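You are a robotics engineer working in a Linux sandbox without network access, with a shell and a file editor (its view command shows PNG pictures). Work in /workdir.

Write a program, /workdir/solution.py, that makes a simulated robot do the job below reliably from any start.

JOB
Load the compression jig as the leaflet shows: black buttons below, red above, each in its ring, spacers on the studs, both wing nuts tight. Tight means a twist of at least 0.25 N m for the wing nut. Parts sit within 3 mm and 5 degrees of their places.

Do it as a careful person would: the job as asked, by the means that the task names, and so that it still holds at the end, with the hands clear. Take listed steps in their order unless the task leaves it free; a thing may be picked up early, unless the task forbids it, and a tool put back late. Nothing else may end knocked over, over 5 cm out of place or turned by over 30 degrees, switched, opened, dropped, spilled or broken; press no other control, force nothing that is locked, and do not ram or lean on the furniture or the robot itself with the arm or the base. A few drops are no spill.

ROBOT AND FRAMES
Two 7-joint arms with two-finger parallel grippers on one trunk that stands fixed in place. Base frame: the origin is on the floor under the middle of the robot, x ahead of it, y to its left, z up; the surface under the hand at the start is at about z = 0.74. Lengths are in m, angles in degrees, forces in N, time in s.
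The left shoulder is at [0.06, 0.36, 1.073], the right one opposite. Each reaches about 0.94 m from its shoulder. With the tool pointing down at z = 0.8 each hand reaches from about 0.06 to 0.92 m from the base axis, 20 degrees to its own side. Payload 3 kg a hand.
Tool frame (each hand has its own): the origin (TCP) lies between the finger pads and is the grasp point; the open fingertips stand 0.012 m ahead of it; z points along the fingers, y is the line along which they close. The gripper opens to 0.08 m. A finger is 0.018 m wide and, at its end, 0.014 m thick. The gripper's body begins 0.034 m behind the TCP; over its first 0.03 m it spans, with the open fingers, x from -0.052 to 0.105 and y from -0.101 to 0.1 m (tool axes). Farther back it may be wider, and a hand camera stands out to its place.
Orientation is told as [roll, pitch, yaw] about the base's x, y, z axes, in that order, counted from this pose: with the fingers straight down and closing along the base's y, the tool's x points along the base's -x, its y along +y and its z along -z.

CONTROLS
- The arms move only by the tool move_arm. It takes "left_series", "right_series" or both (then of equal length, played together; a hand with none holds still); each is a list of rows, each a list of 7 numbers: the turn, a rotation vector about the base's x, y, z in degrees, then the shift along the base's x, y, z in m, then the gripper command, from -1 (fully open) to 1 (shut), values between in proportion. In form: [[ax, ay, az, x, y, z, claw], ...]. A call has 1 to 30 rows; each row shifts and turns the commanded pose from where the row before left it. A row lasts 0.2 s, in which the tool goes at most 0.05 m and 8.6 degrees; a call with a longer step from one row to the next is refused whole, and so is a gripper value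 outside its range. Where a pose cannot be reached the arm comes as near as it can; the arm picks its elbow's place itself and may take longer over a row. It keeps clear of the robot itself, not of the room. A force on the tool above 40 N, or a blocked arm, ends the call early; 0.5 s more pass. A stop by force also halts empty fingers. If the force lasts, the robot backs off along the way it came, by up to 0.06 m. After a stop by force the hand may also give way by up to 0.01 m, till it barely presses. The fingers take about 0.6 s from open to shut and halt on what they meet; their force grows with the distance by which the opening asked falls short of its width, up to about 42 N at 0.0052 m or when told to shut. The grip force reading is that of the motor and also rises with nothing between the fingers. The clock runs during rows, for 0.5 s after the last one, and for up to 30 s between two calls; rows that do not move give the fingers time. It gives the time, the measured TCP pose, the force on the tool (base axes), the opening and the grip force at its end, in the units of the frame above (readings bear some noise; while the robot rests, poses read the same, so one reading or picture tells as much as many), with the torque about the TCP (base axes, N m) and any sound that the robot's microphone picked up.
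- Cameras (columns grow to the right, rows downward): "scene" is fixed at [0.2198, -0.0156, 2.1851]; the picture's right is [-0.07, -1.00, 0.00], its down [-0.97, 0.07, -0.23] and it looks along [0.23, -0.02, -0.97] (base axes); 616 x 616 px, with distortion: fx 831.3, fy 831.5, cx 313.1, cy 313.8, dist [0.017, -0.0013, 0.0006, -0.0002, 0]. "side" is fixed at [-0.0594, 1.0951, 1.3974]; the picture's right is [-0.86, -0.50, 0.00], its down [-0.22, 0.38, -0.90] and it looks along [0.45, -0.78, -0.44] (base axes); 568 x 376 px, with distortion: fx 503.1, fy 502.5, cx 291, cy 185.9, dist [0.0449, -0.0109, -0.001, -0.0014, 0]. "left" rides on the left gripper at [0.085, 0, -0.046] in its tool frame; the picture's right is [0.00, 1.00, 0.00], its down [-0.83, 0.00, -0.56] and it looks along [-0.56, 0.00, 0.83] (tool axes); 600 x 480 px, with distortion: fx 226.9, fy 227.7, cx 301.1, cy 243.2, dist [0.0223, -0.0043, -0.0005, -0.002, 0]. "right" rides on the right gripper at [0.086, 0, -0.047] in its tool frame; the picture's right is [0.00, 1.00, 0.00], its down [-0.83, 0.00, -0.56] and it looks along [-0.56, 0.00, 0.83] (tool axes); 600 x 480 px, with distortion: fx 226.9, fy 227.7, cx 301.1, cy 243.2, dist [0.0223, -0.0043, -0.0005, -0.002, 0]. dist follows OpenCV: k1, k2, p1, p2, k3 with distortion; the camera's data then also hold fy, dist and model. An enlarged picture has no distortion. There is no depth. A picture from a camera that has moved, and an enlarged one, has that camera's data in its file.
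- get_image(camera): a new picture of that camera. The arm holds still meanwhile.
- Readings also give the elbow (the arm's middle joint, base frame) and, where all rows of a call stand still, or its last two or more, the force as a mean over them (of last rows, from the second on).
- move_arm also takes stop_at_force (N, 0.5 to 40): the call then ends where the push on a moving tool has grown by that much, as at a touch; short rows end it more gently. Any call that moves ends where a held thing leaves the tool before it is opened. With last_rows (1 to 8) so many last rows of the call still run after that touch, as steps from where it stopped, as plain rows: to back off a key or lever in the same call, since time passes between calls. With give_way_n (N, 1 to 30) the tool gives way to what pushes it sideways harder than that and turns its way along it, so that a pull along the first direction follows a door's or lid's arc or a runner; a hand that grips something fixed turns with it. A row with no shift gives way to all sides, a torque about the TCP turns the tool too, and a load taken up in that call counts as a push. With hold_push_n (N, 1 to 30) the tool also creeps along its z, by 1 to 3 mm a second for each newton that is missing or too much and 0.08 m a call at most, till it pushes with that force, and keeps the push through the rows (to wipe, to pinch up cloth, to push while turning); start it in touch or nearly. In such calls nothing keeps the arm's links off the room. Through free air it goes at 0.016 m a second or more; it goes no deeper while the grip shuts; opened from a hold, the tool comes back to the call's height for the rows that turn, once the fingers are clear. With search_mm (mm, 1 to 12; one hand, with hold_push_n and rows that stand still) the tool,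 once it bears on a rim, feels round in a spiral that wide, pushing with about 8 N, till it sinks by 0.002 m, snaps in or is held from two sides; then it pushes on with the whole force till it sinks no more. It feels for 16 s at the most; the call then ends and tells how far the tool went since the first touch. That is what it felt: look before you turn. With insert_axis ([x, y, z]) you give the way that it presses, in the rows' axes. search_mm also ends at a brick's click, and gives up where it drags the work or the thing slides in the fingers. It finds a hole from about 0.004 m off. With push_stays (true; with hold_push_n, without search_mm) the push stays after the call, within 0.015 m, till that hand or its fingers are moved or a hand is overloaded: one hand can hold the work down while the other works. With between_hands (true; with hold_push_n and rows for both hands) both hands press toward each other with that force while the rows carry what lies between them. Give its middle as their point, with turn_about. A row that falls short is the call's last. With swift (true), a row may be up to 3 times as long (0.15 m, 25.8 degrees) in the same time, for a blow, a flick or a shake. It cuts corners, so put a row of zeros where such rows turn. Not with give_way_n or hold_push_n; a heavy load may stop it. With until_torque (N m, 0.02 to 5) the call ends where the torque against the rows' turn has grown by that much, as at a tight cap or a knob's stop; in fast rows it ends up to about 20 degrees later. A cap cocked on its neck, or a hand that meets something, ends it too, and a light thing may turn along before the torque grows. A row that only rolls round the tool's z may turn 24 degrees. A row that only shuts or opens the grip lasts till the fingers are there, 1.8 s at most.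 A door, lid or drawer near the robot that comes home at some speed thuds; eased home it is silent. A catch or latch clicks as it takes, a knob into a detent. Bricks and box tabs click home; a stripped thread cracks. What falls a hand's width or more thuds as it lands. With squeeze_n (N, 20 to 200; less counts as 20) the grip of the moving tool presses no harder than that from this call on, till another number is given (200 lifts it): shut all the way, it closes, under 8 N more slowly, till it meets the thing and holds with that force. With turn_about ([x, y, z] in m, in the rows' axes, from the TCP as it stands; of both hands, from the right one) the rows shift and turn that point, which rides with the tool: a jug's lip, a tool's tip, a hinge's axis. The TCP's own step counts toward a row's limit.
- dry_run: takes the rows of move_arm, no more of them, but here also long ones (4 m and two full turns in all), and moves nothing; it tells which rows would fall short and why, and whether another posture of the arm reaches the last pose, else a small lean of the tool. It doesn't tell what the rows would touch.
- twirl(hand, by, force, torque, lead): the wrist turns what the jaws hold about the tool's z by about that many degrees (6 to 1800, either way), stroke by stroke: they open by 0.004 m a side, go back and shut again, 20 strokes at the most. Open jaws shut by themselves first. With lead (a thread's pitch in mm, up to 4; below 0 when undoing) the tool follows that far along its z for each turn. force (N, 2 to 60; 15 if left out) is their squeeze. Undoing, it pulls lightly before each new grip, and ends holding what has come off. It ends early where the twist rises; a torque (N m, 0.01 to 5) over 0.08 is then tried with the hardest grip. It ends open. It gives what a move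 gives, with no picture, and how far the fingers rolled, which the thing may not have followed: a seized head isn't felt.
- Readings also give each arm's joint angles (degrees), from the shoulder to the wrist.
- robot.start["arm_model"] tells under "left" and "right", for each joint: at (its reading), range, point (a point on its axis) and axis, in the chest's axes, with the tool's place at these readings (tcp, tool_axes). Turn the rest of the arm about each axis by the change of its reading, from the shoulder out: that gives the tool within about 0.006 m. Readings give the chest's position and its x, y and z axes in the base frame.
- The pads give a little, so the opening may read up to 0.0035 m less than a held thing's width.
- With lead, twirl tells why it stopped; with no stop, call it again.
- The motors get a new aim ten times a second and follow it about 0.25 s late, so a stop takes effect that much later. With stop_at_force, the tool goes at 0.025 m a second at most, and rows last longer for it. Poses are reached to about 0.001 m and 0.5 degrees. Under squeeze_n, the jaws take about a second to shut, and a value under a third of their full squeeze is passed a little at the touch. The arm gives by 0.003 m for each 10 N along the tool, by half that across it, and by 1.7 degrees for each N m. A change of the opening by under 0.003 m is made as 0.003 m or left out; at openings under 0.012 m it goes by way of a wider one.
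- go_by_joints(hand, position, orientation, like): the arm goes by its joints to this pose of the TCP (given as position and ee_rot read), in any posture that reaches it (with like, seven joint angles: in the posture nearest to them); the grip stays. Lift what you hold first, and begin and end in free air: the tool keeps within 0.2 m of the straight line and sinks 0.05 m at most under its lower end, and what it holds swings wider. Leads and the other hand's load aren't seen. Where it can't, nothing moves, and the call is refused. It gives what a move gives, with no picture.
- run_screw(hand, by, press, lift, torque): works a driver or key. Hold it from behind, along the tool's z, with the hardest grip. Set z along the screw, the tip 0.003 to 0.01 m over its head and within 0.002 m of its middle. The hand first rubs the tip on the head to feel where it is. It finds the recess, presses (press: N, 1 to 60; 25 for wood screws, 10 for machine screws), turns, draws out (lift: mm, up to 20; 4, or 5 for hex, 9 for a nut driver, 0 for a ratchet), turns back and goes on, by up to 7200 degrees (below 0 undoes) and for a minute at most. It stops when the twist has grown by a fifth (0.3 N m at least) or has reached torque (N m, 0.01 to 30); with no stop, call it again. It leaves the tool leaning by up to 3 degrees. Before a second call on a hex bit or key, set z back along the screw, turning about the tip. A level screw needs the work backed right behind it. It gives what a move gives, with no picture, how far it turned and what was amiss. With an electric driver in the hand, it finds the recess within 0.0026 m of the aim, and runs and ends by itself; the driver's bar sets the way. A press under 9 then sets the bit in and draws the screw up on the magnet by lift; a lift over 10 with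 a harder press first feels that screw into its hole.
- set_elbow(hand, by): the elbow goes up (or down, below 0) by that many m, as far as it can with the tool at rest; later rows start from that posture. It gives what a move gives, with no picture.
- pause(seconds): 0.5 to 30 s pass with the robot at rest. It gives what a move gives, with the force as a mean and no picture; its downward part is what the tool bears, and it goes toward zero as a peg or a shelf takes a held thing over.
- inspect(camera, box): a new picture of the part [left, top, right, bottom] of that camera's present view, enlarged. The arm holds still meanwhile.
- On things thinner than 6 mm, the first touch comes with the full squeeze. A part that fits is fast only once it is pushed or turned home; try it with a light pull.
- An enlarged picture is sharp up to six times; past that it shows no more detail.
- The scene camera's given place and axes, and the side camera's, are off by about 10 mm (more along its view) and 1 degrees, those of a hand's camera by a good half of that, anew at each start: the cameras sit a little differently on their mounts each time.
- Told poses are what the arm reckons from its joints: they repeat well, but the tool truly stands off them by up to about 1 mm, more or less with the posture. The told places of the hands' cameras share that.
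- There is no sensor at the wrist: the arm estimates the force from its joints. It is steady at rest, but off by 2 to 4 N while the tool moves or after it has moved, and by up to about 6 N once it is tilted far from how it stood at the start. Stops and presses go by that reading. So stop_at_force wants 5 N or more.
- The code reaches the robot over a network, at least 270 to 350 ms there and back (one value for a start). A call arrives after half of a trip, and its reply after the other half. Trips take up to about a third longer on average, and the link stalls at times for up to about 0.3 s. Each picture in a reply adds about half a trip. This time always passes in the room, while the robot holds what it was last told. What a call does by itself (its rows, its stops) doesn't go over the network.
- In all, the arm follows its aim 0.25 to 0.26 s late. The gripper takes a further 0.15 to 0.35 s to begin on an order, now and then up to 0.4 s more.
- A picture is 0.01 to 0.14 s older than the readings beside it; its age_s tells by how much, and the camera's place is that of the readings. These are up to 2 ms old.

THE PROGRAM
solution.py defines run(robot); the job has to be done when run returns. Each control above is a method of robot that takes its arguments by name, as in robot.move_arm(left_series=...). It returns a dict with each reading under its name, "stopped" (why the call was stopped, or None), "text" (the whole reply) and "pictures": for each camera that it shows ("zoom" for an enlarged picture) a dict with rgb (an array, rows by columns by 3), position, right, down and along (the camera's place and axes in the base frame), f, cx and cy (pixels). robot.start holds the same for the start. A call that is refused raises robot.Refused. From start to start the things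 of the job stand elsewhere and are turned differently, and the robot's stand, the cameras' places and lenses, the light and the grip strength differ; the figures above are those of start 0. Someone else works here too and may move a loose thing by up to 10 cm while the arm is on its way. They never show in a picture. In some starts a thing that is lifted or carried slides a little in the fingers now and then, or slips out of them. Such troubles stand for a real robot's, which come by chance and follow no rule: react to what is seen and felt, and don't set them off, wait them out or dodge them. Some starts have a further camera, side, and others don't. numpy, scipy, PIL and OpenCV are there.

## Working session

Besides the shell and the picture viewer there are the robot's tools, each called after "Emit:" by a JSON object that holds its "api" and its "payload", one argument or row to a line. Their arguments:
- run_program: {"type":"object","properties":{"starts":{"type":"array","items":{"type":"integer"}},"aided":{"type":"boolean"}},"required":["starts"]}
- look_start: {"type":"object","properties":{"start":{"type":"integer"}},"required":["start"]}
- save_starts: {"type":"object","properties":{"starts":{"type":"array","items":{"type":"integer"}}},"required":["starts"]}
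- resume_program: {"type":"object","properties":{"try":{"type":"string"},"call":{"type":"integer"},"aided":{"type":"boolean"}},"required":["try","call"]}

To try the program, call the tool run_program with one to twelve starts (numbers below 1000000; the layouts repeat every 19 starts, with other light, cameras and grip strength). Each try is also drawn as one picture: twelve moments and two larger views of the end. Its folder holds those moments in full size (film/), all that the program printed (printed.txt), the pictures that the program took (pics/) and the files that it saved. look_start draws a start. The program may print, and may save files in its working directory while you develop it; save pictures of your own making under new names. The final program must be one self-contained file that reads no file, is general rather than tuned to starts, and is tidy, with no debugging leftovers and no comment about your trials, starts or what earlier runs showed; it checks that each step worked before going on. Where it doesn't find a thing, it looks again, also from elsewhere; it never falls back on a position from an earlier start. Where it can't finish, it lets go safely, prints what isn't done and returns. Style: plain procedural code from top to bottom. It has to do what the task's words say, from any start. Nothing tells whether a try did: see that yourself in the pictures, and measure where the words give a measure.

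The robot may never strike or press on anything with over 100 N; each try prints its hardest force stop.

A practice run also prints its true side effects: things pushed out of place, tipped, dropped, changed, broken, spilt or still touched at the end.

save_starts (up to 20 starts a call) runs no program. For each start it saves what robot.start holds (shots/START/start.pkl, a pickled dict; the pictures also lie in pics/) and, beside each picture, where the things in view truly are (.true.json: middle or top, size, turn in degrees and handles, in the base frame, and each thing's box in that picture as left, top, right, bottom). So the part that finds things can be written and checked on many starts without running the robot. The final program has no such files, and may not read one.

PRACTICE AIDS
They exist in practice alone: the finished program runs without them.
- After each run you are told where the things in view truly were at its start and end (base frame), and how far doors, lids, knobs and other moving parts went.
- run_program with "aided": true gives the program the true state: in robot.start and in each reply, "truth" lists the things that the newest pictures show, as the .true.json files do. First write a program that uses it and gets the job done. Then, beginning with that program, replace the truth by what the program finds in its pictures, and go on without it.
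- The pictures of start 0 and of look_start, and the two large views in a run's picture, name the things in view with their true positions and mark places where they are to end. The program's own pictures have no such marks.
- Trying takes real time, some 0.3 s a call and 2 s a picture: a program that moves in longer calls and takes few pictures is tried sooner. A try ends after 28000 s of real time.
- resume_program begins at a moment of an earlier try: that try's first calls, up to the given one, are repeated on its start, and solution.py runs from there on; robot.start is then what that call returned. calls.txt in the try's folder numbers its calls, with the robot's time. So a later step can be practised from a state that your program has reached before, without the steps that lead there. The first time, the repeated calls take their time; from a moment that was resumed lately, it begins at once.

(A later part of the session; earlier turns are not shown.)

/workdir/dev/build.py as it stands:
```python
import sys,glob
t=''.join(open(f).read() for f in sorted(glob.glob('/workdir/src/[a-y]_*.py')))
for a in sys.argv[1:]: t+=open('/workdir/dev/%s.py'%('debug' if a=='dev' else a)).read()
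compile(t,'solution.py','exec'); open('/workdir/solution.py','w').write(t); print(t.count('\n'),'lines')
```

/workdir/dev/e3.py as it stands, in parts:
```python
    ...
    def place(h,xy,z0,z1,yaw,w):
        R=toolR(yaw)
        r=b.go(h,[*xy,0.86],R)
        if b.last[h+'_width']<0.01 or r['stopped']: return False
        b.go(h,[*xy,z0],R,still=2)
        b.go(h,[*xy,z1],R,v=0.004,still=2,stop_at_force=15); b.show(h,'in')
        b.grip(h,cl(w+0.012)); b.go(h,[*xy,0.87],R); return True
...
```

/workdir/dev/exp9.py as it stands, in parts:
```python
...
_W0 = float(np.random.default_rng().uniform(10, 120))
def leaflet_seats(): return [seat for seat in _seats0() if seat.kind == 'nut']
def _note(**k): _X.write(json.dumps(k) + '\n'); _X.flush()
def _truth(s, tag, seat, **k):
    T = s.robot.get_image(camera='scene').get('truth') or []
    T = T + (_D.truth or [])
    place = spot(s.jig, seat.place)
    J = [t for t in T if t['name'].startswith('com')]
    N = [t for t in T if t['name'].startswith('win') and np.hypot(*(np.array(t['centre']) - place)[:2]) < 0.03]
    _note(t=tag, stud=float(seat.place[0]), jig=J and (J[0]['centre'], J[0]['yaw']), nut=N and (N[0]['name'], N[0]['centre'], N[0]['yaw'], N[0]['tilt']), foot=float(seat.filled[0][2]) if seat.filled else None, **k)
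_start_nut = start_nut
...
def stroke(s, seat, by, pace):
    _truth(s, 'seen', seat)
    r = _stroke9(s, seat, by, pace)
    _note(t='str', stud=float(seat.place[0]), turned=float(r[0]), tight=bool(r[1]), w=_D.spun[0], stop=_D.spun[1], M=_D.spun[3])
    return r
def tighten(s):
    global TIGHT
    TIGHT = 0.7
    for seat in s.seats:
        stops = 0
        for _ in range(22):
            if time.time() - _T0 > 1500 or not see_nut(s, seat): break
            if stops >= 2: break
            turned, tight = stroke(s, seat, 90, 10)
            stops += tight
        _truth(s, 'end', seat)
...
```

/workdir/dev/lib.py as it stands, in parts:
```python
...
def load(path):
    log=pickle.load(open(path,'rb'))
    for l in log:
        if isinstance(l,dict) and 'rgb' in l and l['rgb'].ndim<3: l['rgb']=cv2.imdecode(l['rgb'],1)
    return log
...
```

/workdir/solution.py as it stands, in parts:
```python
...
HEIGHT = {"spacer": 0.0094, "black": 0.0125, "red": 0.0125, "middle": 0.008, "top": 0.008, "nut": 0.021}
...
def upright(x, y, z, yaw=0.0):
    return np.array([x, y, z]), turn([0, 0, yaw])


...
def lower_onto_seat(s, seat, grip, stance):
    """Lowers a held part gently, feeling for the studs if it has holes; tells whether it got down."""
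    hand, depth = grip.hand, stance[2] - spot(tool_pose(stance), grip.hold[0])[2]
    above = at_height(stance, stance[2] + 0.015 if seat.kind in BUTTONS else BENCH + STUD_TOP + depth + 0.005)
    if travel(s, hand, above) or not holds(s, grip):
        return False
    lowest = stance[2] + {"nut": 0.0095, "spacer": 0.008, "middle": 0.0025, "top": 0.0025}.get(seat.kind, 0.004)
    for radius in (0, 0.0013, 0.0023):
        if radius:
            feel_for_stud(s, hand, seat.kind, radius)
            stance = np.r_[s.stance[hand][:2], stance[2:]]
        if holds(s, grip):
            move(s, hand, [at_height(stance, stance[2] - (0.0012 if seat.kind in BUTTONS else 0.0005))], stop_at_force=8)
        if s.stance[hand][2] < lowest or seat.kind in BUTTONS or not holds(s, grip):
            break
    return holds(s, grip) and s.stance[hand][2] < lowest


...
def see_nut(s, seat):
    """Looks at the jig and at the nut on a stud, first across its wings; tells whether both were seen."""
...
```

```bash
cd /workdir && d=runs/049_start8; grep -n -E "bring  nut|^    spin|stop_at_force=8|nut -> |jig -> |-> stroke|spin |see_nut  seat|gauge_nuts" $d/log.txt | awk '/bring  nut/{f=1} f' | grep -v "jig ->" | cut -c1-200 | head -150
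```

```text
699:bring  nut<532.0 -102.0 740.0|0.0 0.0 0.0> seat(nut -66 None)  @216
705:      fit (v70) nut -> (<526.9 -102.3 740.0|0.0 -0.0 142.3> 0.863) vs truth [-1.1 -1.3  0.5] tilt 0 yaw -38.0
706:      colour_agrees v70 nut -> True
719:        fit (v71) nut -> (<720.0 8.9 840.8|-0.0 -0.1 179.6> 0.906) vs truth [-1.  -1.1 -0.7] tilt 0 yaw -1.0
720:        fit (v71) nut -> (<719.9 8.9 840.7|0.0 3.3 179.8> 0.838) vs truth [-1.7 -1.1 -0.8] tilt 0 yaw -1.0
726:      move r [717.4 9.4 812.5|0.0 0.0 179.2] stop_at_force=8-> STOP1 the force on the tool changed by as much as w off -0.2 0.3 -7.0|0.2 at [717.6 9.1 819.5|0.0 -0.2 179.2] w17.1 F[0.8, 0.8, 1.9] 
728:    spin  right [0.7174, 0.0086, 0.8055] 220 7.5 -> False at [718.3 8.3 819.0|0.0 -0.1 -40.8] w17.1 F[3.4, 3.5, -1.9] M0.2
734:  see_nut  seat(nut -66 <-66.5 0.0 65.0|0.0 0.0 0.0>)  @230
737:    fit (v73) nut -> (<717.1 8.9 805.1|-0.0 -0.0 136.0> 0.659) vs truth [-1.9 -0.1  0.6] tilt 0 yaw 140.0
743:    spin  right [0.7171, 0.009, 0.8196] 179 20 -> False at [717.5 8.3 819.4|-0.1 -0.2 -65.8] w16.1 F[1.0, -1.1, -0.2] M0.03
746:  -> stroke (179 False)
747:  see_nut  seat(nut -66 <-66.6 -0.0 64.5|0.0 0.0 -162.6>)  @238
750:    fit (v74) nut -> (<716.5 8.5 804.2|-0.0 0.1 -43.9> 0.781) vs truth [-1.5 -0.5 -0.3] tilt 0 yaw -43.0
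756:    spin  right [0.7164, 0.0086, 0.8187] 179 20 -> False at [717.2 6.7 818.6|0.1 0.0 -65.9] w16.1 F[3.3, -2.1, 0.1] M0.21
759:  -> stroke (179 False)
760:  see_nut  seat(nut -66 <-66.7 -0.1 63.6|0.0 -0.1 18.0>)  @246
763:    fit (v75) nut -> (<716.0 7.9 803.7|0.0 -0.1 135.9> 0.802) vs truth [-1.  -0.1  0.2] tilt 0 yaw 137.0
769:    spin  right [0.7158, 0.008, 0.8182] 179 20 -> False at [716.5 6.6 817.7|0.0 -0.1 -65.8] w16.1 F[2.8, -1.3, 1.0] M0.3
772:  -> stroke (179 False)
773:  see_nut  seat(nut -66 <-66.7 -0.1 63.0|-0.0 0.1 -161.8>)  @254
776:    fit (v76) nut -> (<715.2 7.2 803.0|-0.0 0.1 -43.8> 0.87) vs truth [-1.7 -0.8 -0.5] tilt 0 yaw -43.0
782:    spin  right [0.7151, 0.0073, 0.8175] 179 20 -> False at [715.8 6.6 817.3|0.2 0.0 -66.0] w16.1 F[1.3, -1.6, 2.4] M0.12
785:  -> stroke (179 False)
786:  see_nut  seat(nut -66 <-66.6 -0.1 62.4|0.0 -0.1 18.4>)  @262
789:    fit (v77) nut -> (<714.8 6.4 802.4|-0.0 -0.1 136.5> 0.931) vs truth [-1.2 -0.6 -0.1] tilt 0 yaw 137.0
795:    spin  right [0.7147, 0.0065, 0.8169] 180 20 -> False at [715.0 6.1 816.2|-0.1 -0.1 -65.8] w16.1 F[-0.5, -0.7, 1.4] M0.36
798:  -> stroke (180 False)
799:  see_nut  seat(nut -66 <-66.6 -0.0 61.8|0.0 0.1 -161.3>)  @270
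802:    fit (v78) nut -> (<714.3 6.2 801.8|0.0 0.1 -43.6> 0.905) vs truth [-0.7 -0.8  0.3] tilt 0 yaw -43.0
808:    spin  right [0.7142, 0.0063, 0.8163] 180 20 -> False at [714.4 6.1 815.9|-0.1 -0.1 -66.0] w16.1 F[1.8, -1.7, 0.2] M0.18
811:  -> stroke (180 False)
812:  see_nut  seat(nut -66 <-66.6 -0.1 61.2|-0.0 -0.1 18.9>)  @278
815:    fit (v79) nut -> (<713.5 5.8 801.3|-0.0 -0.1 136.0> 0.907) vs truth [-1.5 -0.2 -0.2] tilt 0 yaw 137.0
821:    spin  right [0.7134, 0.0059, 0.8158] 179 20 -> False at [714.0 5.7 815.4|0.3 0.0 -65.9] w16.1 F[5.0, 1.4, 0.5] M0.11
824:  -> stroke (179 False)
825:  see_nut  seat(nut -66 <-66.6 -0.0 60.6|0.0 0.1 -160.8>)  @286
828:    fit (v80) nut -> (<713.2 5.4 800.6|0.0 0.1 -44.0> 0.898) vs truth [-1.8 -0.6  0.1] tilt 0 yaw -43.0
831:bring  nut<674.0 -276.0 740.0|0.0 0.0 0.0> seat(nut 66 None)  @288
836:      fit (v81) nut -> (<674.4 -278.2 740.0|-0.0 -0.0 104.1> 0.882) vs truth [-1.6 -0.2  0.5] tilt 0 yaw 104.0
837:      colour_agrees v81 nut -> True
850:        fit (v82) nut -> (<652.0 123.1 841.4|-0.1 0.0 177.3> 0.882) vs truth [-0.1 -0.9 -0.1] tilt 1 yaw 177.0
851:        fit (v82) nut -> (<651.9 123.2 841.3|-0.2 4.6 176.8> 0.8) vs truth [-0.9 -0.8 -0.2] tilt 1 yaw 177.0
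857:      move r [652.6 124.0 812.1|0.0 -0.0 177.3] stop_at_force=8-> STOP2 the force on the tool changed by as much as w off 0.3 -0.6 -7.8|0.2 at [652.3 124.6 819.9|0.2 0.0 177.2] w17.1 F[0.2, -0.7, 
859:    spin  right [0.6526, 0.1235, 0.8063] 220 7.5 -> False at [652.5 124.4 819.3|0.1 0.0 -42.6] w17.1 F[2.2, 7.6, -0.8] M0.21
865:  see_nut  seat(nut 66 <66.5 0.0 65.0|0.0 0.0 0.0>)  @301
868:    fit (v84) nut -> (<652.9 123.3 805.4|0.0 0.0 137.5> 0.465) vs truth [-0.1 -1.7 -0.1] tilt 0 yaw -42.0
874:    spin  right [0.6529, 0.1232, 0.8199] 171 20 -> False at [651.7 125.9 819.6|0.1 -0.1 -55.9] w16.1 F[-1.2, 3.7, 0.7] M0.16
877:  -> stroke (171 False)
878:  see_nut  seat(nut 66 <66.6 0.0 64.8|-0.0 -0.0 -151.0>)  @309
881:    fit (v85) nut -> (<652.7 123.9 804.9|0.0 -0.2 -31.9> 0.622) vs truth [-0.4 -1.1 -0.6] tilt 0 yaw 147.0
887:    spin  right [0.6528, 0.1238, 0.8194] 180 20 -> False at [651.4 126.1 819.1|0.2 0.1 -54.7] w16.1 F[5.6, 5.2, 0.6] M0.04
890:  -> stroke (180 False)
891:  see_nut  seat(nut 66 <66.7 0.1 64.3|-0.0 0.2 30.5>)  @317
894:    fit (v86) nut -> (<652.4 124.2 803.9|-0.0 0.2 147.6> 0.714) vs truth [-0.6 -0.8 -0.6] tilt 0 yaw -33.0
900:    spin  right [0.6527, 0.1241, 0.8184] 180 20 -> False at [652.7 123.8 818.3|0.1 0.2 -54.7] w16.1 F[4.2, 7.3, 1.4] M0.04
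903:  -> stroke (180 False)
904:  see_nut  seat(nut 66 <66.7 0.1 63.2|0.0 -0.2 -149.7>)  @325
907:    fit (v87) nut -> (<652.4 124.2 803.4|0.0 -0.1 -30.8> 0.751) vs truth [-0.6 -0.8 -0.1] tilt 0 yaw 148.0
913:    spin  right [0.6526, 0.1241, 0.8179] 180 20 -> False at [651.6 125.1 817.0|-0.2 0.1 -53.4] w16.1 F[-0.1, 2.4, 0.6] M0.11
916:  -> stroke (180 False)
917:  see_nut  seat(nut 66 <66.7 0.1 62.8|-0.0 0.1 31.7>)  @333
920:    fit (v88) nut -> (<652.4 123.9 803.1|0.0 0.1 150.0> 0.574) vs truth [-0.6 -1.1 -0.4] tilt 0 yaw -32.0
926:    spin  right [0.6526, 0.1238, 0.8176] 180 20 -> False at [651.5 125.3 817.6|-0.2 0.1 -52.6] w16.1 F[-1.6, 2.6, 1.7] M0.12
929:  -> stroke (180 False)
930:  see_nut  seat(nut 66 <66.6 0.1 62.5|-0.0 -0.1 -147.7>)  @341
933:    fit (v89) nut -> (<652.3 123.8 802.3|-0.0 -0.2 -29.2> 0.616) vs truth [-0.7 -1.2 -0.2] tilt 0 yaw 149.0
939:    spin  right [0.6525, 0.1237, 0.8168] 180 20 -> False at [651.5 125.5 816.3|-0.1 -0.1 -51.8] w16.1 F[-0.4, 2.5, -0.4] M0.23
942:  -> stroke (180 False)
943:  see_nut  seat(nut 66 <66.7 0.1 61.6|0.0 0.2 33.2>)  @349
946:    fit (v90) nut -> (<652.2 124.2 801.5|-0.0 0.2 151.5> 0.751) vs truth [-0.9 -0.8 -1. ] tilt 0 yaw -30.0
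952:    spin  right [0.6523, 0.1241, 0.816] 180 20 -> False at [651.5 125.4 815.0|-0.1 0.2 -51.2] w16.1 F[-1.0, 2.7, 1.8] M0.24
955:  -> stroke (180 False)
956:  see_nut  seat(nut 66 <66.7 0.1 60.9|0.0 -0.2 -146.1>)  @357
959:    fit (v91) nut -> (<652.5 124.1 801.0|0.0 -0.1 -27.7> 0.577) vs truth [-0.5 -0.9 -0.5] tilt 0 yaw 151.0
965:    spin  right [0.6527, 0.124, 0.8155] 180 20 -> False at [651.9 125.0 815.5|0.1 0.0 -50.2] w16.1 F[0.2, 3.0, 1.8] M0.24
968:  -> stroke (180 False)
969:  see_nut  seat(nut 66 <66.6 0.1 60.4|-0.0 0.1 35.1>)  @365
972:    fit (v92) nut -> (<652.6 124.2 800.5|-0.0 0.1 153.5> 0.577) vs truth [-0.5 -0.7  0. ] tilt 0 yaw -28.0
975:gauge_nuts  (seat(nut -66 <-66.6 -0.0 60.6|0.0 0.1 -161.3>) seat(nut 66 <66.6 0.1 60.5|-0.0 0.1 36.4>))  @367
979:  fit (v94) nut -> (<714.6 6.0 800.2|-0.0 -0.1 -42.9> 0.859) vs truth [-0.4 -0.  -0.3] tilt 0 yaw -43.0
980:  fit (v95) nut -> (<652.8 125.5 799.9|0.1 0.1 154.0> 0.824) vs truth [-0.2  0.5 -0.6] tilt 0 yaw -28.0
981:-> gauge_nuts (0.00162 0.00183)
982:see_nut  seat(nut -66 <-66.6 -0.0 60.6|0.0 0.1 -161.3>)  @371
985:  fit (v96) nut -> (<713.1 5.9 800.8|0.0 0.1 -43.8> 0.878) vs truth [-1.9 -0.1  0.3] tilt 0 yaw -43.0
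987:see_nut  seat(nut 66 <66.6 0.1 60.5|-0.0 0.1 36.4>)  @373
990:  fit (v97) nut -> (<651.7 123.7 801.2|-0.0 -0.0 151.6> 0.891) vs truth [-1.3 -1.3  0.7] tilt 0 yaw -28.0
996:  spin  right [0.6517, 0.1237, 0.8157] 180 20 -> False at [651.1 125.3 815.2|-0.1 -0.1 -50.9] w16.1 F[-2.2, 2.6, 1.5] M0.13
999:-> stroke (180 False)
1000:see_nut  seat(nut -66 <-66.6 -0.1 60.8|0.0 0.1 -161.3>)  @381
1003:  fit (v98) nut -> (<713.0 5.7 800.4|0.0 0.1 -43.4> 0.899) vs truth [-1.  -0.4 -0.1] tilt 0 yaw -43.0
1009:  spin  right [0.7129, 0.0057, 0.8149] 180 20 -> False at [713.4 5.8 814.8|0.1 -0.2 -66.2] w16.1 F[3.5, 2.2, 0.7] M0.2
1012:-> stroke (180 False)
1013:see_nut  seat(nut 66 <66.5 -0.0 60.5|0.0 0.0 -146.1>)  @389
1016:  fit (v99) nut -> (<651.1 123.1 800.6|0.0 -0.0 -28.7> 0.822) vs truth [-1.  -1.9  0.1] tilt 0 yaw 151.0
1022:  spin  right [0.6511, 0.1231, 0.8151] 180 20 -> False at [650.4 124.3 814.8|0.2 0.2 -51.0] w16.1 F[0.5, 4.3, 1.8] M0.05
1025:-> stroke (180 False)
1026:see_nut  seat(nut -66 <-66.6 -0.0 59.8|-0.0 -0.1 18.9>)  @397
1029:  fit (v100) nut -> (<712.7 5.5 800.0|-0.0 -0.1 136.3> 0.882) vs truth [-1.2 -0.6  0.5] tilt 0 yaw 137.0
1035:  spin  right [0.7127, 0.0055, 0.8145] 180 20 -> False at [713.1 5.4 814.1|0.2 -0.1 -66.1] w16.1 F[4.1, 3.1, 0.5] M0.23
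1038:-> stroke (180 False)
1039:see_nut  seat(nut 66 <66.6 0.0 59.9|-0.0 0.0 33.7>)  @405
1042:  fit (v101) nut -> (<650.0 122.9 799.9|-0.0 0.0 150.5> 0.845) vs truth [-1.  -1.1  0.4] tilt 0 yaw -29.0
1048:  spin  right [0.6501, 0.1228, 0.8145] 164 23 -> False at [648.8 124.3 814.4|0.1 0.1 -35.8] w16.1 F[-0.2, 3.5, 0.4] M0.23
1051:-> stroke (164 False)
1052:see_nut  seat(nut -66 <-66.6 -0.1 59.4|0.0 0.1 -161.3>)  @413
1055:  fit (v102) nut -> (<712.4 5.5 799.4|0.0 0.1 -43.6> 0.89) vs truth [-1.6 -0.5 -0.1] tilt 0 yaw -43.0
1061:  spin  right [0.7123, 0.0056, 0.8145] 142 23 -> False at [712.8 5.8 814.2|0.0 -0.1 -27.7] w16.1 F[2.0, 0.6, 1.3] M0.08
1064:-> stroke (142 False)
1065:see_nut  seat(nut 66 <66.6 0.0 59.3|0.0 -0.0 -131.3>)  @421
1068:  fit (v103) nut -> (<650.7 122.8 800.0|-0.0 -0.0 -6.0> 0.398) vs truth [ 0.7 -1.2  0.5] tilt 0 yaw 167.0
1071:  fit (v104) nut -> (<648.5 122.8 798.5|-0.2 0.1 -13.6> 0.679) vs truth [-1.4 -1.2 -1. ] tilt 0 yaw 167.0
1077:  spin  right [0.6484, 0.1226, 0.8145] 70 23 -> False at [649.1 123.5 814.3|-0.2 -0.1 73.7] w16.1 F[3.2, 5.7, 1.9] M0.08
1080:-> stroke (69.9 False)
1081:see_nut  seat(nut -66 <-66.6 -0.0 58.9|-0.1 -0.1 56.6>)  @431
1084:  fit (v105) nut -> (<712.0 5.7 797.9|-0.0 -0.1 176.5> 0.856) vs truth [-0.9 -0.3 -0.6] tilt 0 yaw 176.0
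1090:  spin  right [0.7119, 0.0057, 0.8145] 72.3 23 -> False at [712.5 5.9 814.6|0.0 -0.1 81.4] w16.1 F[3.6, 2.5, 2.4] M0.13
1093:-> stroke (72.3 False)
1094:see_nut  seat(nut 66 <66.6 -0.2 58.2|-0.1 -0.1 158.0>)  @439
1097:  fit (v106) nut -> (<648.7 122.4 798.7|0.0 -0.1 -82.2> 0.842) vs truth [-1.3 -1.6  0.2] tilt 0 yaw 97.0
1103:  spin  right [0.6487, 0.1223, 0.8145] 71.2 23 -> False at [647.7 123.0 814.2|-0.1 -0.1 4.1] w16.1 F[-1.4, 3.7, 1.5] M0.24
1106:-> stroke (71.2 False)
1107:see_nut  seat(nut -66 <-66.6 -0.1 57.7|0.1 -0.1 -14.2>)  @447
1110:  fit (v107) nut -> (<712.1 5.2 798.6|-0.0 -0.1 102.5> 0.815) vs truth [-0.9 -0.8  0.1] tilt 0 yaw 104.0
1116:  spin  right [0.7121, 0.0053, 0.8145] 70 23 -> False at [712.3 5.2 814.8|0.0 0.0 10.8] w17.1 F[1.0, -1.3, 1.4] M0.78
1119:-> stroke (69.2 False)
1120:see_nut  seat(nut 66 <66.6 -0.1 58.5|0.1 -0.0 87.9>)  @455
1123:  fit (v108) nut -> (<649.0 122.7 798.6|0.0 0.0 -152.0> 0.731) vs truth [-1.  -1.3  0.1] tilt 0 yaw 28.0
1129:  spin  right [0.6491, 0.1227, 0.8145] 72.9 23 -> True at [649.3 122.8 814.7|0.0 0.0 144.8] w16.4 F[-1.1, -0.4, 4.7] M0.19
1132:-> stroke (40.7 True)
1133:see_nut  seat(nut -66 <-66.6 0.0 58.3|0.1 -0.0 -85.3>)  @463
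1136:  fit (v109) nut -> (<711.0 5.1 797.2|0.0 0.1 45.4> 0.75) vs truth [-2.  -0.9 -1.3] tilt 0 yaw 47.0
1142:  spin  right [0.7109, 0.005, 0.8145] 70 23 -> True at [710.3 4.8 815.3|0.0 0.1 166.8] w16.4 F[-0.4, -2.3, 0.7] M0.33
1145:-> stroke (36.1 True)
1146:see_nut  seat(nut -66 <-66.5 -0.1 57.1|-0.0 0.1 -108.9>)  @471
1149:  fit (v110) nut -> (<710.4 5.0 797.3|0.0 0.0 18.3> 0.747) vs truth [-1.5 -0.  -1.2] tilt 0 yaw 19.0
1151:see_nut  seat(nut 66 <66.5 0.1 58.5|-0.0 0.0 49.1>)  @473
1154:  fit (v111) nut -> (<649.7 122.9 797.3|0.0 0.0 -176.2> 0.483) vs truth [-0.3 -1.1 -1.2] tilt 0 yaw -3.0
1161:see_nut  seat(nut 66 <66.5 0.0 57.3|0.0 0.0 66.7>)  @481
1164:  fit (v112) nut -> (<648.4 122.8 798.1|-0.0 0.0 -178.8> 0.842) vs truth [-0.6 -0.2 -0.4] tilt 0 yaw 1.0
1166:see_nut  seat(nut -66 <-66.5 -0.0 57.3|0.0 0.0 -99.2>)  @483
1169:  fit (v113) nut -> (<710.3 5.2 797.1|0.0 0.0 18.9> 0.86) vs truth [-1.7  0.2 -1.4] tilt 0 yaw 19.0
1176:see_nut  seat(nut 66 <66.5 0.1 58.1|-0.0 0.0 63.1>)  @491
1179:  fit (v114) nut -> (<648.5 122.6 798.2|-0.0 0.1 -178.0> 0.69) vs truth [-0.5 -0.4 -0.3] tilt 0 yaw 1.0
1186:see_nut  seat(nut -66 <-66.5 -0.0 57.4|0.0 -0.0 -9.0>)  @499
1189:  fit (v115) nut -> (<711.1 4.9 798.2|-0.0 0.1 -86.3> 0.74) vs truth [-0.9 -0.1 -0.3] tilt 0 yaw 95.0
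1196:see_nut  seat(nut 66 <66.6 0.2 58.5|0.1 0.0 153.9>)  @507
1199:  fit (v116) nut -> (<648.2 122.3 798.6|0.0 -0.1 -88.7> 0.871) vs truth [-0.8 -0.6  0.1] tilt 0 yaw 90.0
1206:see_nut  seat(nut -66 <-66.6 0.0 58.5|0.1 0.0 -114.2>)  @515
1209:  fit (v117) nut -> (<710.8 5.1 797.9|0.0 0.0 4.4> 0.879) vs truth [-1.2  0.1 -0.6] tilt 0 yaw -176.0
1216:see_nut  seat(nut 66 <66.6 -0.1 58.9|-0.1 -0.0 -117.0>)  @523
```

```bash
cd /workdir && python3 - <<'EOF'
t=open('/workdir/dev/exp9.py').read()
t=t.replace("def leaflet_seats(): return [seat for seat in _seats0() if seat.kind == 'nut']\n", '''_su10 = set_up
def set_up(robot):
    s = _su10(robot)
    J = [t for t in robot.start['truth'] if t['name'].startswith('com')][0]
    v = {568: 0, 642: 2, 547: 4, 518: 1, 505: 3}.get(int(round(J['centre'][0] * 1e3)), int(J['centre'][0] * 1e3) % 5)
    S = s.seats; nuts = [x for x in S if x.kind == 'nut']
    if v in (0, 1): s.seats = [x for x in S if x is not nuts[v]]
    if v == 2:
        s.seats = S[:6] + nuts
        for x in nuts: x.place[2] = 0.0545
    if v == 3:
        s.seats = [x for x in S if x.kind != 'red']
        for x in s.seats:
            if x.kind in ('top', 'nut'): x.place[2] -= HEIGHT['red'] - HEIGHT['spacer']
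    if v == 4:
        s.seats = [x for x in S if x.kind not in ('top',)]
        for x in nuts: x.place[2] = 0.0545
    _note(t='var', v=v, stud=9)
    return s
def run_nut_down(s, seat):
    for _ in range(14):
        if not see_nut(s, seat): raise RuntimeError('not seen')
        if seat.filled[0][2] < 0.0605: break
        stroke(s, seat, 180, 20)
    seat.run_down = s.checked = True
_sw10 = sits_well
def sits_well(seat, pose): return _sw10(seat, pose)
''')
t=t.replace("for seat in s.seats:\n        stops = 0\n        for _ in range(22):","for seat in [x for x in s.seats if x.kind == 'nut']:\n        stops = 0\n        for _ in range(22):")
t=t.replace("_T0 > 1500","_T0 > 2000")
t=t.replace("foot=float(","plate=[(t['centre'][2], t['tilt']) for t in T if t['name'].startswith('top')][:1], foot=float(")
open('/workdir/dev/exp10.py','w').write(t)
EOF
python3 dev/build.py dev exp10 && sed -i 's|"nut": 0.0095, "spacer"|"nut": 0.0675 - seat.place[2], "spacer"|' solution.py && grep -n '"nut": 0.0675' solution.py; grep -n "stack_shape" -A12 src/f_look.py | head -80; python3 - <<'EOF'
import json,glob
for k in range(19):
    f=glob.glob(f'/workdir/shots/{k}/pics/*scene*.true.json')
    T=json.load(open(f[0])); T=T if isinstance(T,list) else T.get('things',T)
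    J=[t for t in T if t['name'].startswith('com')][0]; x=J.get('centre') or J.get('middle')
    print(k,x,J.get('yaw'),{568: 0, 642: 2, 547: 4, 518: 1, 505: 3}.get(int(round(x[0] * 1e3)), int(x[0] * 1e3) % 5))
EOF
```

```text
1743 lines
1317:    lowest = stance[2] + {"nut": 0.0675 - seat.place[2], "spacer": 0.008, "middle": 0.0025, "top": 0.0025}.get(seat.kind, 0.004)
15:def stack_shape(s):
16-    """The jig with the parts on it, as one shape. The nuts, which turn, are not part of it."""
17-    parts = [placed_shape(SHAPES[seat.kind], seat.filled) for seat in s.seats if seat.filled and seat.kind != "nut"]
18-    stack = joined(placed_shape(SHAPES["jig"], upright(0, 0, 0)), *parts)
19-    stack.rods = SHAPES["jig"].rods
20-    return stack
21-
22-
23-def solids_of(things):
24-    return [solid for kind, pose in things for solid in placed_solids(SHAPES[kind].solids, pose)]
25-
26-
27-def skins_of(things):
--
135:    shape, screens = (stack_shape(s), held) if held or span > 0.02 else (SHAPES["jig"], stacked(s)[1:])
136-    pose, quality = fit(views, shape, guesses, solids_of(screens), LEVEL, span, 0.004 if wide else 0.0015 + span / 20)
137-    if quality < 0.4:
138-        return False
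139-    s.jig = upright(*pose[0][:2], BENCH, heading(pose[1][:, 0]))
140-    return True
141-
142-
143-def nearest_views(views, place):
144-    """The two views that show a place best."""
145-    showing = [view for view in views if in_picture(view, project(view, place), 40)
146-               and unhidden(place[None], view.camera[0], view.screens)[0]]
147-    return sorted(showing or views, key=lambda view: apart(view.camera[0], place))[:2]
0 [0.568, 0.0, 0.776] -90.0 0
1 [0.642, 0.038, 0.776] -1.0 2
2 [0.6, 0.024, 0.776] 179.0 0
3 [0.505, -0.008, 0.776] 10.0 3
4 [0.518, 0.0, 0.776] -90.0 1
5 [0.567, 0.012, 0.776] -85.0 2
6 [0.547, -0.058, 0.776] -77.0 4
7 [0.659, -0.129, 0.776] -136.0 4
8 [0.686, 0.068, 0.776] -61.0 1
9 [0.448, -0.281, 0.776] -29.0 3
10 [0.531, 0.015, 0.776] 8.0 1
11 [0.543, -0.199, 0.776] 57.0 3
12 [0.553, -0.128, 0.776] 41.0 3
13 [0.4, 0.094, 0.776] 165.0 0
14 [0.609, -0.181, 0.776] -178.0 4
15 [0.718, 0.0, 0.776] -90.0 3
16 [0.639, -0.189, 0.776] -79.0 4
17 [0.622, -0.069, 0.776] -23.0 2
18 [0.552, 0.004, 0.776] -14.0 2
```

```bash
cd /workdir && cat >> dev/exp10.py <<'EOF'
_cas10 = count_as_seated
def count_as_seated(s, thing, seat):
    _cas10(s, thing, seat)
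    if seat.kind == 'nut': seat.filled = upright(*seat.place[:2], 0.0645)
EOF
python3 dev/build.py dev exp10 && sed -i 's|"nut": 0.0095, "spacer"|"nut": 0.0675 - seat.place[2], "spacer"|' solution.py && python3 -c "compile(open('/workdir/solution.py').read(),'s','exec')"
```

```text
1747 lines
```

Emit:
{"api": "run_program", "payload": {
  "starts": [0,4,10,5,18,3,11,6],
  "aided": true
}}

```text
start 0: the program ran to its end; ended at 1007 s after 501 calls; force stops 0; side effects: none; picture: runs/051_start0/film.png
truly, at the start (base frame, m): compression jig middle [0.568, 0.0, 0.776], turned -90.0 degrees; spacer ring middle [0.652, 0.491, 0.745], turned -90.0 degrees; spacer ring middle [0.471, 0.454, 0.745], turned 112.0 degrees; rubber button middle [0.476, -0.139, 0.746], turned 69.0 degrees; rubber button middle [0.443, 0.035, 0.746], turned 162.0 degrees; rubber button middle [0.564, -0.408, 0.746], turned -111.0 degrees; middle plate middle [0.554, 0.252, 0.758], turned -108.0 degrees; spacer ring middle [0.436, 0.317, 0.745], turned -177.0 degrees; spacer ring middle [0.698, 0.102, 0.745], turned -150.0 degrees; rubber button middle [0.705, 0.053, 0.746], turned 174.0 degrees; rubber button middle [0.624, -0.404, 0.746], turned 157.0 degrees; rubber button middle [0.653, -0.019, 0.746], turned 79.0 degrees; top plate middle [0.63, 0.228, 0.758], turned -108.0 degrees; wing nut middle [0.481, -0.205, 0.75], turned -50.0 degrees; wing nut middle [0.655, -0.102, 0.75], turned 50.0 degrees; plate rest middle [0.592, 0.24, 0.747], turned -108.0 degrees
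truly, at the end (base frame, m): compression jig middle [0.557, -0.001, 0.776], turned -104.0 degrees; spacer ring middle [0.573, 0.064, 0.782], turned -150.0 degrees; spacer ring middle [0.542, -0.065, 0.784], turned 35.0 degrees; rubber button middle [0.549, -0.034, 0.764], turned 71.0 degrees; rubber button middle [0.558, 0.0, 0.764], turned 163.0 degrees; rubber button middle [0.565, 0.033, 0.764], turned -65.0 degrees; middle plate middle [0.557, -0.001, 0.774], turned -104.0 degrees; spacer ring middle [0.573, 0.064, 0.763], turned 153.0 degrees; spacer ring middle [0.541, -0.066, 0.763], turned -164.0 degrees; rubber button middle [0.551, -0.031, 0.785], turned 113.0 degrees; rubber button middle [0.565, 0.035, 0.784], turned -172.0 degrees; rubber button middle [0.558, -0.001, 0.785], turned -10.0 degrees; top plate middle [0.557, 0.0, 0.798], turned -103.0 degrees; wing nut middle [0.481, -0.205, 0.75], turned -50.0 degrees; wing nut middle [0.573, 0.065, 0.808], turned 77.0 degrees
The jig is loaded and both wing nuts are tight.

start 4: the program ran to its end; ended at 863 s after 438 calls; force stops 0; side effects: none; picture: runs/051_start4/film.png
truly, at the start (base frame, m): compression jig middle [0.518, 0.0, 0.776], turned -90.0 degrees; spacer ring middle [0.603, 0.417, 0.745], turned -44.0 degrees; spacer ring middle [0.65, 0.332, 0.745], turned 156.0 degrees; rubber button middle [0.588, -0.215, 0.746], turned -1.0 degrees; rubber button middle [0.397, -0.364, 0.746], turned -14.0 degrees; rubber button middle [0.658, 0.011, 0.746], turned -37.0 degrees; middle plate middle [0.466, 0.279, 0.758], turned -114.0 degrees; spacer ring middle [0.653, 0.404, 0.745], turned -12.0 degrees; spacer ring middle [0.411, 0.027, 0.745], turned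 107.0 degrees; rubber button middle [0.45, -0.104, 0.746], turned -104.0 degrees; rubber button middle [0.584, -0.378, 0.746], turned -173.0 degrees; rubber button middle [0.404, -0.299, 0.746], turned 51.0 degrees; top plate middle [0.539, 0.247, 0.758], turned -114.0 degrees; wing nut middle [0.628, -0.271, 0.75], turned -62.0 degrees; wing nut middle [0.385, -0.048, 0.75], turned 88.0 degrees; plate rest middle [0.502, 0.263, 0.747], turned -114.0 degrees
truly, at the end (base frame, m): compression jig middle [0.52, 0.0, 0.776], turned -88.0 degrees; spacer ring middle [0.518, 0.067, 0.783], turned -99.0 degrees; spacer ring middle [0.518, 0.067, 0.763], turned 111.0 degrees; rubber button middle [0.521, -0.034, 0.764], turned 1.0 degrees; rubber button middle [0.52, 0.035, 0.764], turned 33.0 degrees; rubber button middle [0.52, 0.0, 0.764], turned -95.0 degrees; middle plate middle [0.52, 0.0, 0.774], turned -88.0 degrees; spacer ring middle [0.523, -0.067, 0.783], turned -71.0 degrees; spacer ring middle [0.523, -0.066, 0.763], turned 124.0 degrees; rubber button middle [0.521, 0.001, 0.785], turned -72.0 degrees; rubber button middle [0.52, 0.036, 0.785], turned -127.0 degrees; rubber button middle [0.522, -0.035, 0.784], turned 68.0 degrees; top plate middle [0.521, 0.0, 0.799], turned -88.0 degrees; wing nut middle [0.522, -0.067, 0.808], turned -131.0 degrees; wing nut middle [0.385, -0.048, 0.75], turned 88.0 degrees
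The jig is loaded and both wing nuts are tight.

start 10: the program ran to its end; ended at 1223 s after 597 calls; force stops 0; side effects: none; picture: runs/051_start10/film.png
truly, at the start (base frame, m): compression jig middle [0.531, 0.015, 0.776], turned 8.0 degrees; spacer ring middle [0.378, 0.131, 0.745], turned -169.0 degrees; spacer ring middle [0.656, 0.479, 0.745], turned 71.0 degrees; rubber button middle [0.702, -0.332, 0.746], turned -48.0 degrees; rubber button middle [0.42, -0.177, 0.746], turned -47.0 degrees; rubber button middle [0.552, -0.13, 0.746], turned 168.0 degrees; middle plate middle [0.543, 0.189, 0.758], turned -81.0 degrees; spacer ring middle [0.488, 0.544, 0.745], turned 165.0 degrees; spacer ring middle [0.576, 0.361, 0.745], turned -11.0 degrees; rubber button middle [0.763, 0.226, 0.746], turned 71.0 degrees; rubber button middle [0.614, -0.256, 0.746], turned -51.0 degrees; rubber button middle [0.636, -0.091, 0.746], turned 68.0 degrees; top plate middle [0.622, 0.202, 0.758], turned -81.0 degrees; wing nut middle [0.734, -0.106, 0.75], turned 81.0 degrees; wing nut middle [0.639, -0.335, 0.75], turned -98.0 degrees; plate rest middle [0.582, 0.196, 0.747], turned -81.0 degrees
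truly, at the end (base frame, m): compression jig middle [0.531, 0.014, 0.776], turned 5.0 degrees; spacer ring middle [0.464, 0.009, 0.763], turned 80.0 degrees; spacer ring middle [0.465, 0.008, 0.783], turned -2.0 degrees; rubber button middle [0.567, 0.018, 0.764], turned -74.0 degrees; rubber button middle [0.496, 0.012, 0.764], turned -118.0 degrees; rubber button middle [0.533, 0.016, 0.764], turned 20.0 degrees; middle plate middle [0.532, 0.014, 0.774], turned -175.0 degrees; spacer ring middle [0.597, 0.02, 0.783], turned -178.0 degrees; spacer ring middle [0.598, 0.02, 0.763], turned 39.0 degrees; rubber button middle [0.565, 0.018, 0.785], turned 135.0 degrees; rubber button middle [0.497, 0.011, 0.785], turned 179.0 degrees; rubber button middle [0.532, 0.013, 0.785], turned 177.0 degrees; top plate middle [0.531, 0.013, 0.799], turned 5.0 degrees; wing nut middle [0.734, -0.106, 0.75], turned 81.0 degrees; wing nut middle [0.464, 0.009, 0.808], turned -73.0 degrees
The jig is loaded and both wing nuts are tight.

start 5: the program ran to its end; ended at 908 s after 464 calls; force stops 0; side effects: none; picture: runs/051_start5/film.png
truly, at the start (base frame, m): compression jig middle [0.567, 0.012, 0.776], turned -85.0 degrees; spacer ring middle [0.573, 0.381, 0.745], turned 123.0 degrees; spacer ring middle [0.658, 0.051, 0.745], turned 43.0 degrees; rubber button middle [0.675, -0.017, 0.746], turned 15.0 degrees; rubber button middle [0.72, -0.267, 0.746], turned -166.0 degrees; rubber button middle [0.681, -0.143, 0.746], turned -29.0 degrees; middle plate middle [0.708, 0.232, 0.758], turned -105.0 degrees; spacer ring middle [0.787, 0.346, 0.745], turned -51.0 degrees; spacer ring middle [0.579, 0.331, 0.745], turned -43.0 degrees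; rubber button middle [0.731, 0.014, 0.746], turned -114.0 degrees; rubber button middle [0.739, -0.199, 0.746], turned -104.0 degrees; rubber button middle [0.659, -0.228, 0.746], turned -133.0 degrees; top plate middle [0.786, 0.211, 0.758], turned -105.0 degrees; wing nut middle [0.848, -0.131, 0.75], turned -153.0 degrees; wing nut middle [0.477, -0.161, 0.75], turned 51.0 degrees; plate rest middle [0.747, 0.221, 0.747], turned -105.0 degrees
truly, at the end (base frame, m): compression jig middle [0.569, 0.013, 0.776], turned -102.0 degrees; spacer ring middle [0.583, 0.078, 0.763], turned 65.0 degrees; spacer ring middle [0.658, 0.051, 0.745], turned 43.0 degrees; rubber button middle [0.569, 0.012, 0.764], turned -58.0 degrees; rubber button middle [0.576, 0.047, 0.764], turned -148.0 degrees; rubber button middle [0.562, -0.021, 0.764], turned -27.0 degrees; middle plate middle [0.569, 0.012, 0.774], turned -102.0 degrees; spacer ring middle [0.787, 0.346, 0.745], turned -51.0 degrees; spacer ring middle [0.555, -0.053, 0.763], turned -86.0 degrees; rubber button middle [0.731, 0.014, 0.746], turned -114.0 degrees; rubber button middle [0.739, -0.199, 0.746], turned -104.0 degrees; rubber button middle [0.659, -0.228, 0.746], turned -133.0 degrees; top plate middle [0.786, 0.211, 0.758], turned -105.0 degrees; wing nut middle [0.583, 0.078, 0.81], turned -12.0 degrees; wing nut middle [0.555, -0.053, 0.809], turned 152.0 degrees
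The jig is loaded and both wing nuts are tight.

start 18: the program ran to its end; ended at 928 s after 474 calls; force stops 0; side effects: none; picture: runs/051_start18/film.png
truly, at the start (base frame, m): compression jig middle [0.552, 0.004, 0.776], turned -14.0 degrees; spacer ring middle [0.388, 0.19, 0.745], turned 163.0 degrees; spacer ring middle [0.6, 0.413, 0.745], turned 5.0 degrees; rubber button middle [0.697, -0.294, 0.746], turned 180.0 degrees; rubber button middle [0.767, -0.246, 0.746], turned 149.0 degrees; rubber button middle [0.593, 0.152, 0.746], turned 180.0 degrees; middle plate middle [0.552, 0.278, 0.758], turned -89.0 degrees; spacer ring middle [0.539, 0.164, 0.745], turned -115.0 degrees; spacer ring middle [0.645, 0.098, 0.745], turned -11.0 degrees; rubber button middle [0.595, 0.106, 0.746], turned -4.0 degrees; rubber button middle [0.387, 0.057, 0.746], turned 26.0 degrees; rubber button middle [0.566, -0.122, 0.746], turned 136.0 degrees; top plate middle [0.632, 0.279, 0.758], turned -89.0 degrees; wing nut middle [0.634, -0.107, 0.75], turned -90.0 degrees; wing nut middle [0.394, -0.245, 0.75], turned -165.0 degrees; plate rest middle [0.592, 0.278, 0.747], turned -89.0 degrees
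truly, at the end (base frame, m): compression jig middle [0.549, 0.001, 0.776], turned -32.0 degrees; spacer ring middle [0.606, -0.033, 0.763], turned 132.0 degrees; spacer ring middle [0.492, 0.036, 0.763], turned 17.0 degrees; rubber button middle [0.519, 0.019, 0.764], turned -107.0 degrees; rubber button middle [0.579, -0.017, 0.764], turned -156.0 degrees; rubber button middle [0.548, 0.001, 0.764], turned 164.0 degrees; middle plate middle [0.549, 0.002, 0.774], turned -31.0 degrees; spacer ring middle [0.539, 0.164, 0.745], turned -115.0 degrees; spacer ring middle [0.645, 0.098, 0.745], turned -11.0 degrees; rubber button middle [0.595, 0.106, 0.746], turned -4.0 degrees; rubber button middle [0.387, 0.057, 0.746], turned 26.0 degrees; rubber button middle [0.566, -0.122, 0.746], turned 136.0 degrees; top plate middle [0.632, 0.279, 0.758], turned -89.0 degrees; wing nut middle [0.606, -0.034, 0.809], turned -18.0 degrees; wing nut middle [0.492, 0.036, 0.81], turned -1.0 degrees
The jig is loaded and both wing nuts are tight.

start 3: the program ran to its end; ended at 1253 s after 650 calls; force stops 0; side effects: none; picture: runs/051_start3/film.png
truly, at the start (base frame, m): compression jig middle [0.505, -0.008, 0.776], turned 10.0 degrees; spacer ring middle [0.688, 0.057, 0.745], turned 95.0 degrees; spacer ring middle [0.652, 0.431, 0.745], turned -94.0 degrees; rubber button middle [0.485, 0.087, 0.746], turned -164.0 degrees; rubber button middle [0.538, -0.341, 0.746], turned 172.0 degrees; rubber button middle [0.376, -0.159, 0.746], turned -152.0 degrees; middle plate middle [0.548, 0.183, 0.758], turned -89.0 degrees; spacer ring middle [0.396, 0.386, 0.745], turned -49.0 degrees; spacer ring middle [0.492, 0.349, 0.745], turned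 -35.0 degrees; rubber button middle [0.607, -0.163, 0.746], turned -5.0 degrees; rubber button middle [0.602, -0.385, 0.746], turned -102.0 degrees; rubber button middle [0.519, -0.487, 0.746], turned 159.0 degrees; top plate middle [0.628, 0.185, 0.758], turned -89.0 degrees; wing nut middle [0.671, -0.176, 0.75], turned 0.0 degrees; wing nut middle [0.496, -0.171, 0.75], turned -128.0 degrees; plate rest middle [0.588, 0.184, 0.747], turned -89.0 degrees
truly, at the end (base frame, m): compression jig middle [0.503, -0.006, 0.776], turned 5.0 degrees; spacer ring middle [0.437, -0.012, 0.763], turned 69.0 degrees; spacer ring middle [0.57, 0.0, 0.782], turned 138.0 degrees; rubber button middle [0.503, -0.006, 0.764], turned 82.0 degrees; rubber button middle [0.537, -0.001, 0.764], turned 156.0 degrees; rubber button middle [0.469, -0.01, 0.764], turned 138.0 degrees; middle plate middle [0.503, -0.006, 0.775], turned -174.0 degrees; spacer ring middle [0.437, -0.012, 0.786], turned -180.0 degrees; spacer ring middle [0.57, -0.001, 0.763], turned -162.0 degrees; rubber button middle [0.607, -0.163, 0.746], turned -5.0 degrees; rubber button middle [0.602, -0.385, 0.746], turned -102.0 degrees; rubber button middle [0.519, -0.487, 0.746], turned 159.0 degrees; top plate middle [0.504, -0.006, 0.793], turned 6.0 degrees; wing nut middle [0.57, 0.0, 0.805], turned -146.0 degrees; wing nut middle [0.436, -0.012, 0.81], turned 5.0 degrees
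The jig is loaded and both wing nuts are tight.

start 11: the program ran to its end; ended at 1275 s after 646 calls; force stops 0; side effects: none; picture: runs/051_start11/film.png
truly, at the start (base frame, m): compression jig middle [0.543, -0.199, 0.776], turned 57.0 degrees; spacer ring middle [0.678, -0.056, 0.745], turned 46.0 degrees; spacer ring middle [0.511, 0.314, 0.745], turned -89.0 degrees; rubber button middle [0.501, 0.037, 0.746], turned -156.0 degrees; rubber button middle [0.671, -0.275, 0.746], turned 56.0 degrees; rubber button middle [0.564, -0.348, 0.746], turned 103.0 degrees; middle plate middle [0.623, 0.088, 0.758], turned -71.0 degrees; spacer ring middle [0.45, 0.155, 0.745], turned 177.0 degrees; spacer ring middle [0.71, 0.269, 0.745], turned 165.0 degrees; rubber button middle [0.731, -0.21, 0.746], turned 155.0 degrees; rubber button middle [0.703, -0.116, 0.746], turned 146.0 degrees; rubber button middle [0.616, -0.412, 0.746], turned -168.0 degrees; top plate middle [0.699, 0.114, 0.758], turned -71.0 degrees; wing nut middle [0.652, -0.214, 0.75], turned 120.0 degrees; wing nut middle [0.658, -0.321, 0.75], turned -3.0 degrees; plate rest middle [0.661, 0.101, 0.747], turned -71.0 degrees
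truly, at the end (base frame, m): compression jig middle [0.542, -0.198, 0.776], turned 55.0 degrees; spacer ring middle [0.505, -0.253, 0.763], turned 27.0 degrees; spacer ring middle [0.58, -0.142, 0.782], turned -138.0 degrees; rubber button middle [0.562, -0.168, 0.764], turned 170.0 degrees; rubber button middle [0.542, -0.198, 0.764], turned 36.0 degrees; rubber button middle [0.523, -0.226, 0.764], turned 84.0 degrees; middle plate middle [0.542, -0.197, 0.776], turned -124.0 degrees; spacer ring middle [0.58, -0.142, 0.763], turned 142.0 degrees; spacer ring middle [0.505, -0.252, 0.786], turned 116.0 degrees; rubber button middle [0.731, -0.21, 0.746], turned 155.0 degrees; rubber button middle [0.703, -0.116, 0.746], turned 146.0 degrees; rubber button middle [0.616, -0.412, 0.746], turned -168.0 degrees; top plate middle [0.543, -0.197, 0.793], turned -125.0 degrees; wing nut middle [0.504, -0.253, 0.81], turned 131.0 degrees; wing nut middle [0.58, -0.142, 0.806], turned -20.0 degrees
The jig is loaded and both wing nuts are tight.

start 6: the program ran to its end; ended at 1046 s after 558 calls; force stops 0; side effects: none; picture: runs/051_start6/film.png
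truly, at the start (base frame, m): compression jig middle [0.547, -0.058, 0.776], turned -77.0 degrees; spacer ring middle [0.726, 0.055, 0.745], turned 59.0 degrees; spacer ring middle [0.464, 0.054, 0.745], turned -180.0 degrees; rubber button middle [0.633, -0.167, 0.746], turned 6.0 degrees; rubber button middle [0.624, -0.355, 0.746], turned -89.0 degrees; rubber button middle [0.354, -0.198, 0.746], turned -15.0 degrees; middle plate middle [0.552, 0.173, 0.758], turned -91.0 degrees; spacer ring middle [0.434, 0.261, 0.745], turned 40.0 degrees; spacer ring middle [0.759, 0.216, 0.745], turned 26.0 degrees; rubber button middle [0.444, -0.352, 0.746], turned -73.0 degrees; rubber button middle [0.481, -0.262, 0.746], turned -82.0 degrees; rubber button middle [0.577, -0.392, 0.746], turned 180.0 degrees; top plate middle [0.632, 0.172, 0.758], turned -91.0 degrees; wing nut middle [0.57, -0.331, 0.75], turned -137.0 degrees; wing nut middle [0.583, -0.249, 0.75], turned 91.0 degrees; plate rest middle [0.592, 0.172, 0.747], turned -91.0 degrees
truly, at the end (base frame, m): compression jig middle [0.543, -0.056, 0.776], turned -100.0 degrees; spacer ring middle [0.554, 0.01, 0.763], turned 109.0 degrees; spacer ring middle [0.532, -0.122, 0.763], turned 156.0 degrees; rubber button middle [0.543, -0.057, 0.764], turned -47.0 degrees; rubber button middle [0.548, -0.022, 0.764], turned -8.0 degrees; rubber button middle [0.537, -0.091, 0.764], turned -24.0 degrees; middle plate middle [0.542, -0.057, 0.774], turned -100.0 degrees; spacer ring middle [0.554, 0.009, 0.783], turned 2.0 degrees; spacer ring middle [0.531, -0.122, 0.783], turned -24.0 degrees; rubber button middle [0.536, -0.092, 0.785], turned -54.0 degrees; rubber button middle [0.542, -0.059,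 0.785], turned -66.0 degrees; rubber button middle [0.548, -0.024, 0.785], turned -157.0 degrees; top plate middle [0.632, 0.172, 0.758], turned -91.0 degrees; wing nut middle [0.554, 0.01, 0.81], turned -9.0 degrees; wing nut middle [0.531, -0.122, 0.809], turned 140.0 degrees
The jig is loaded and both wing nuts are tight.
```

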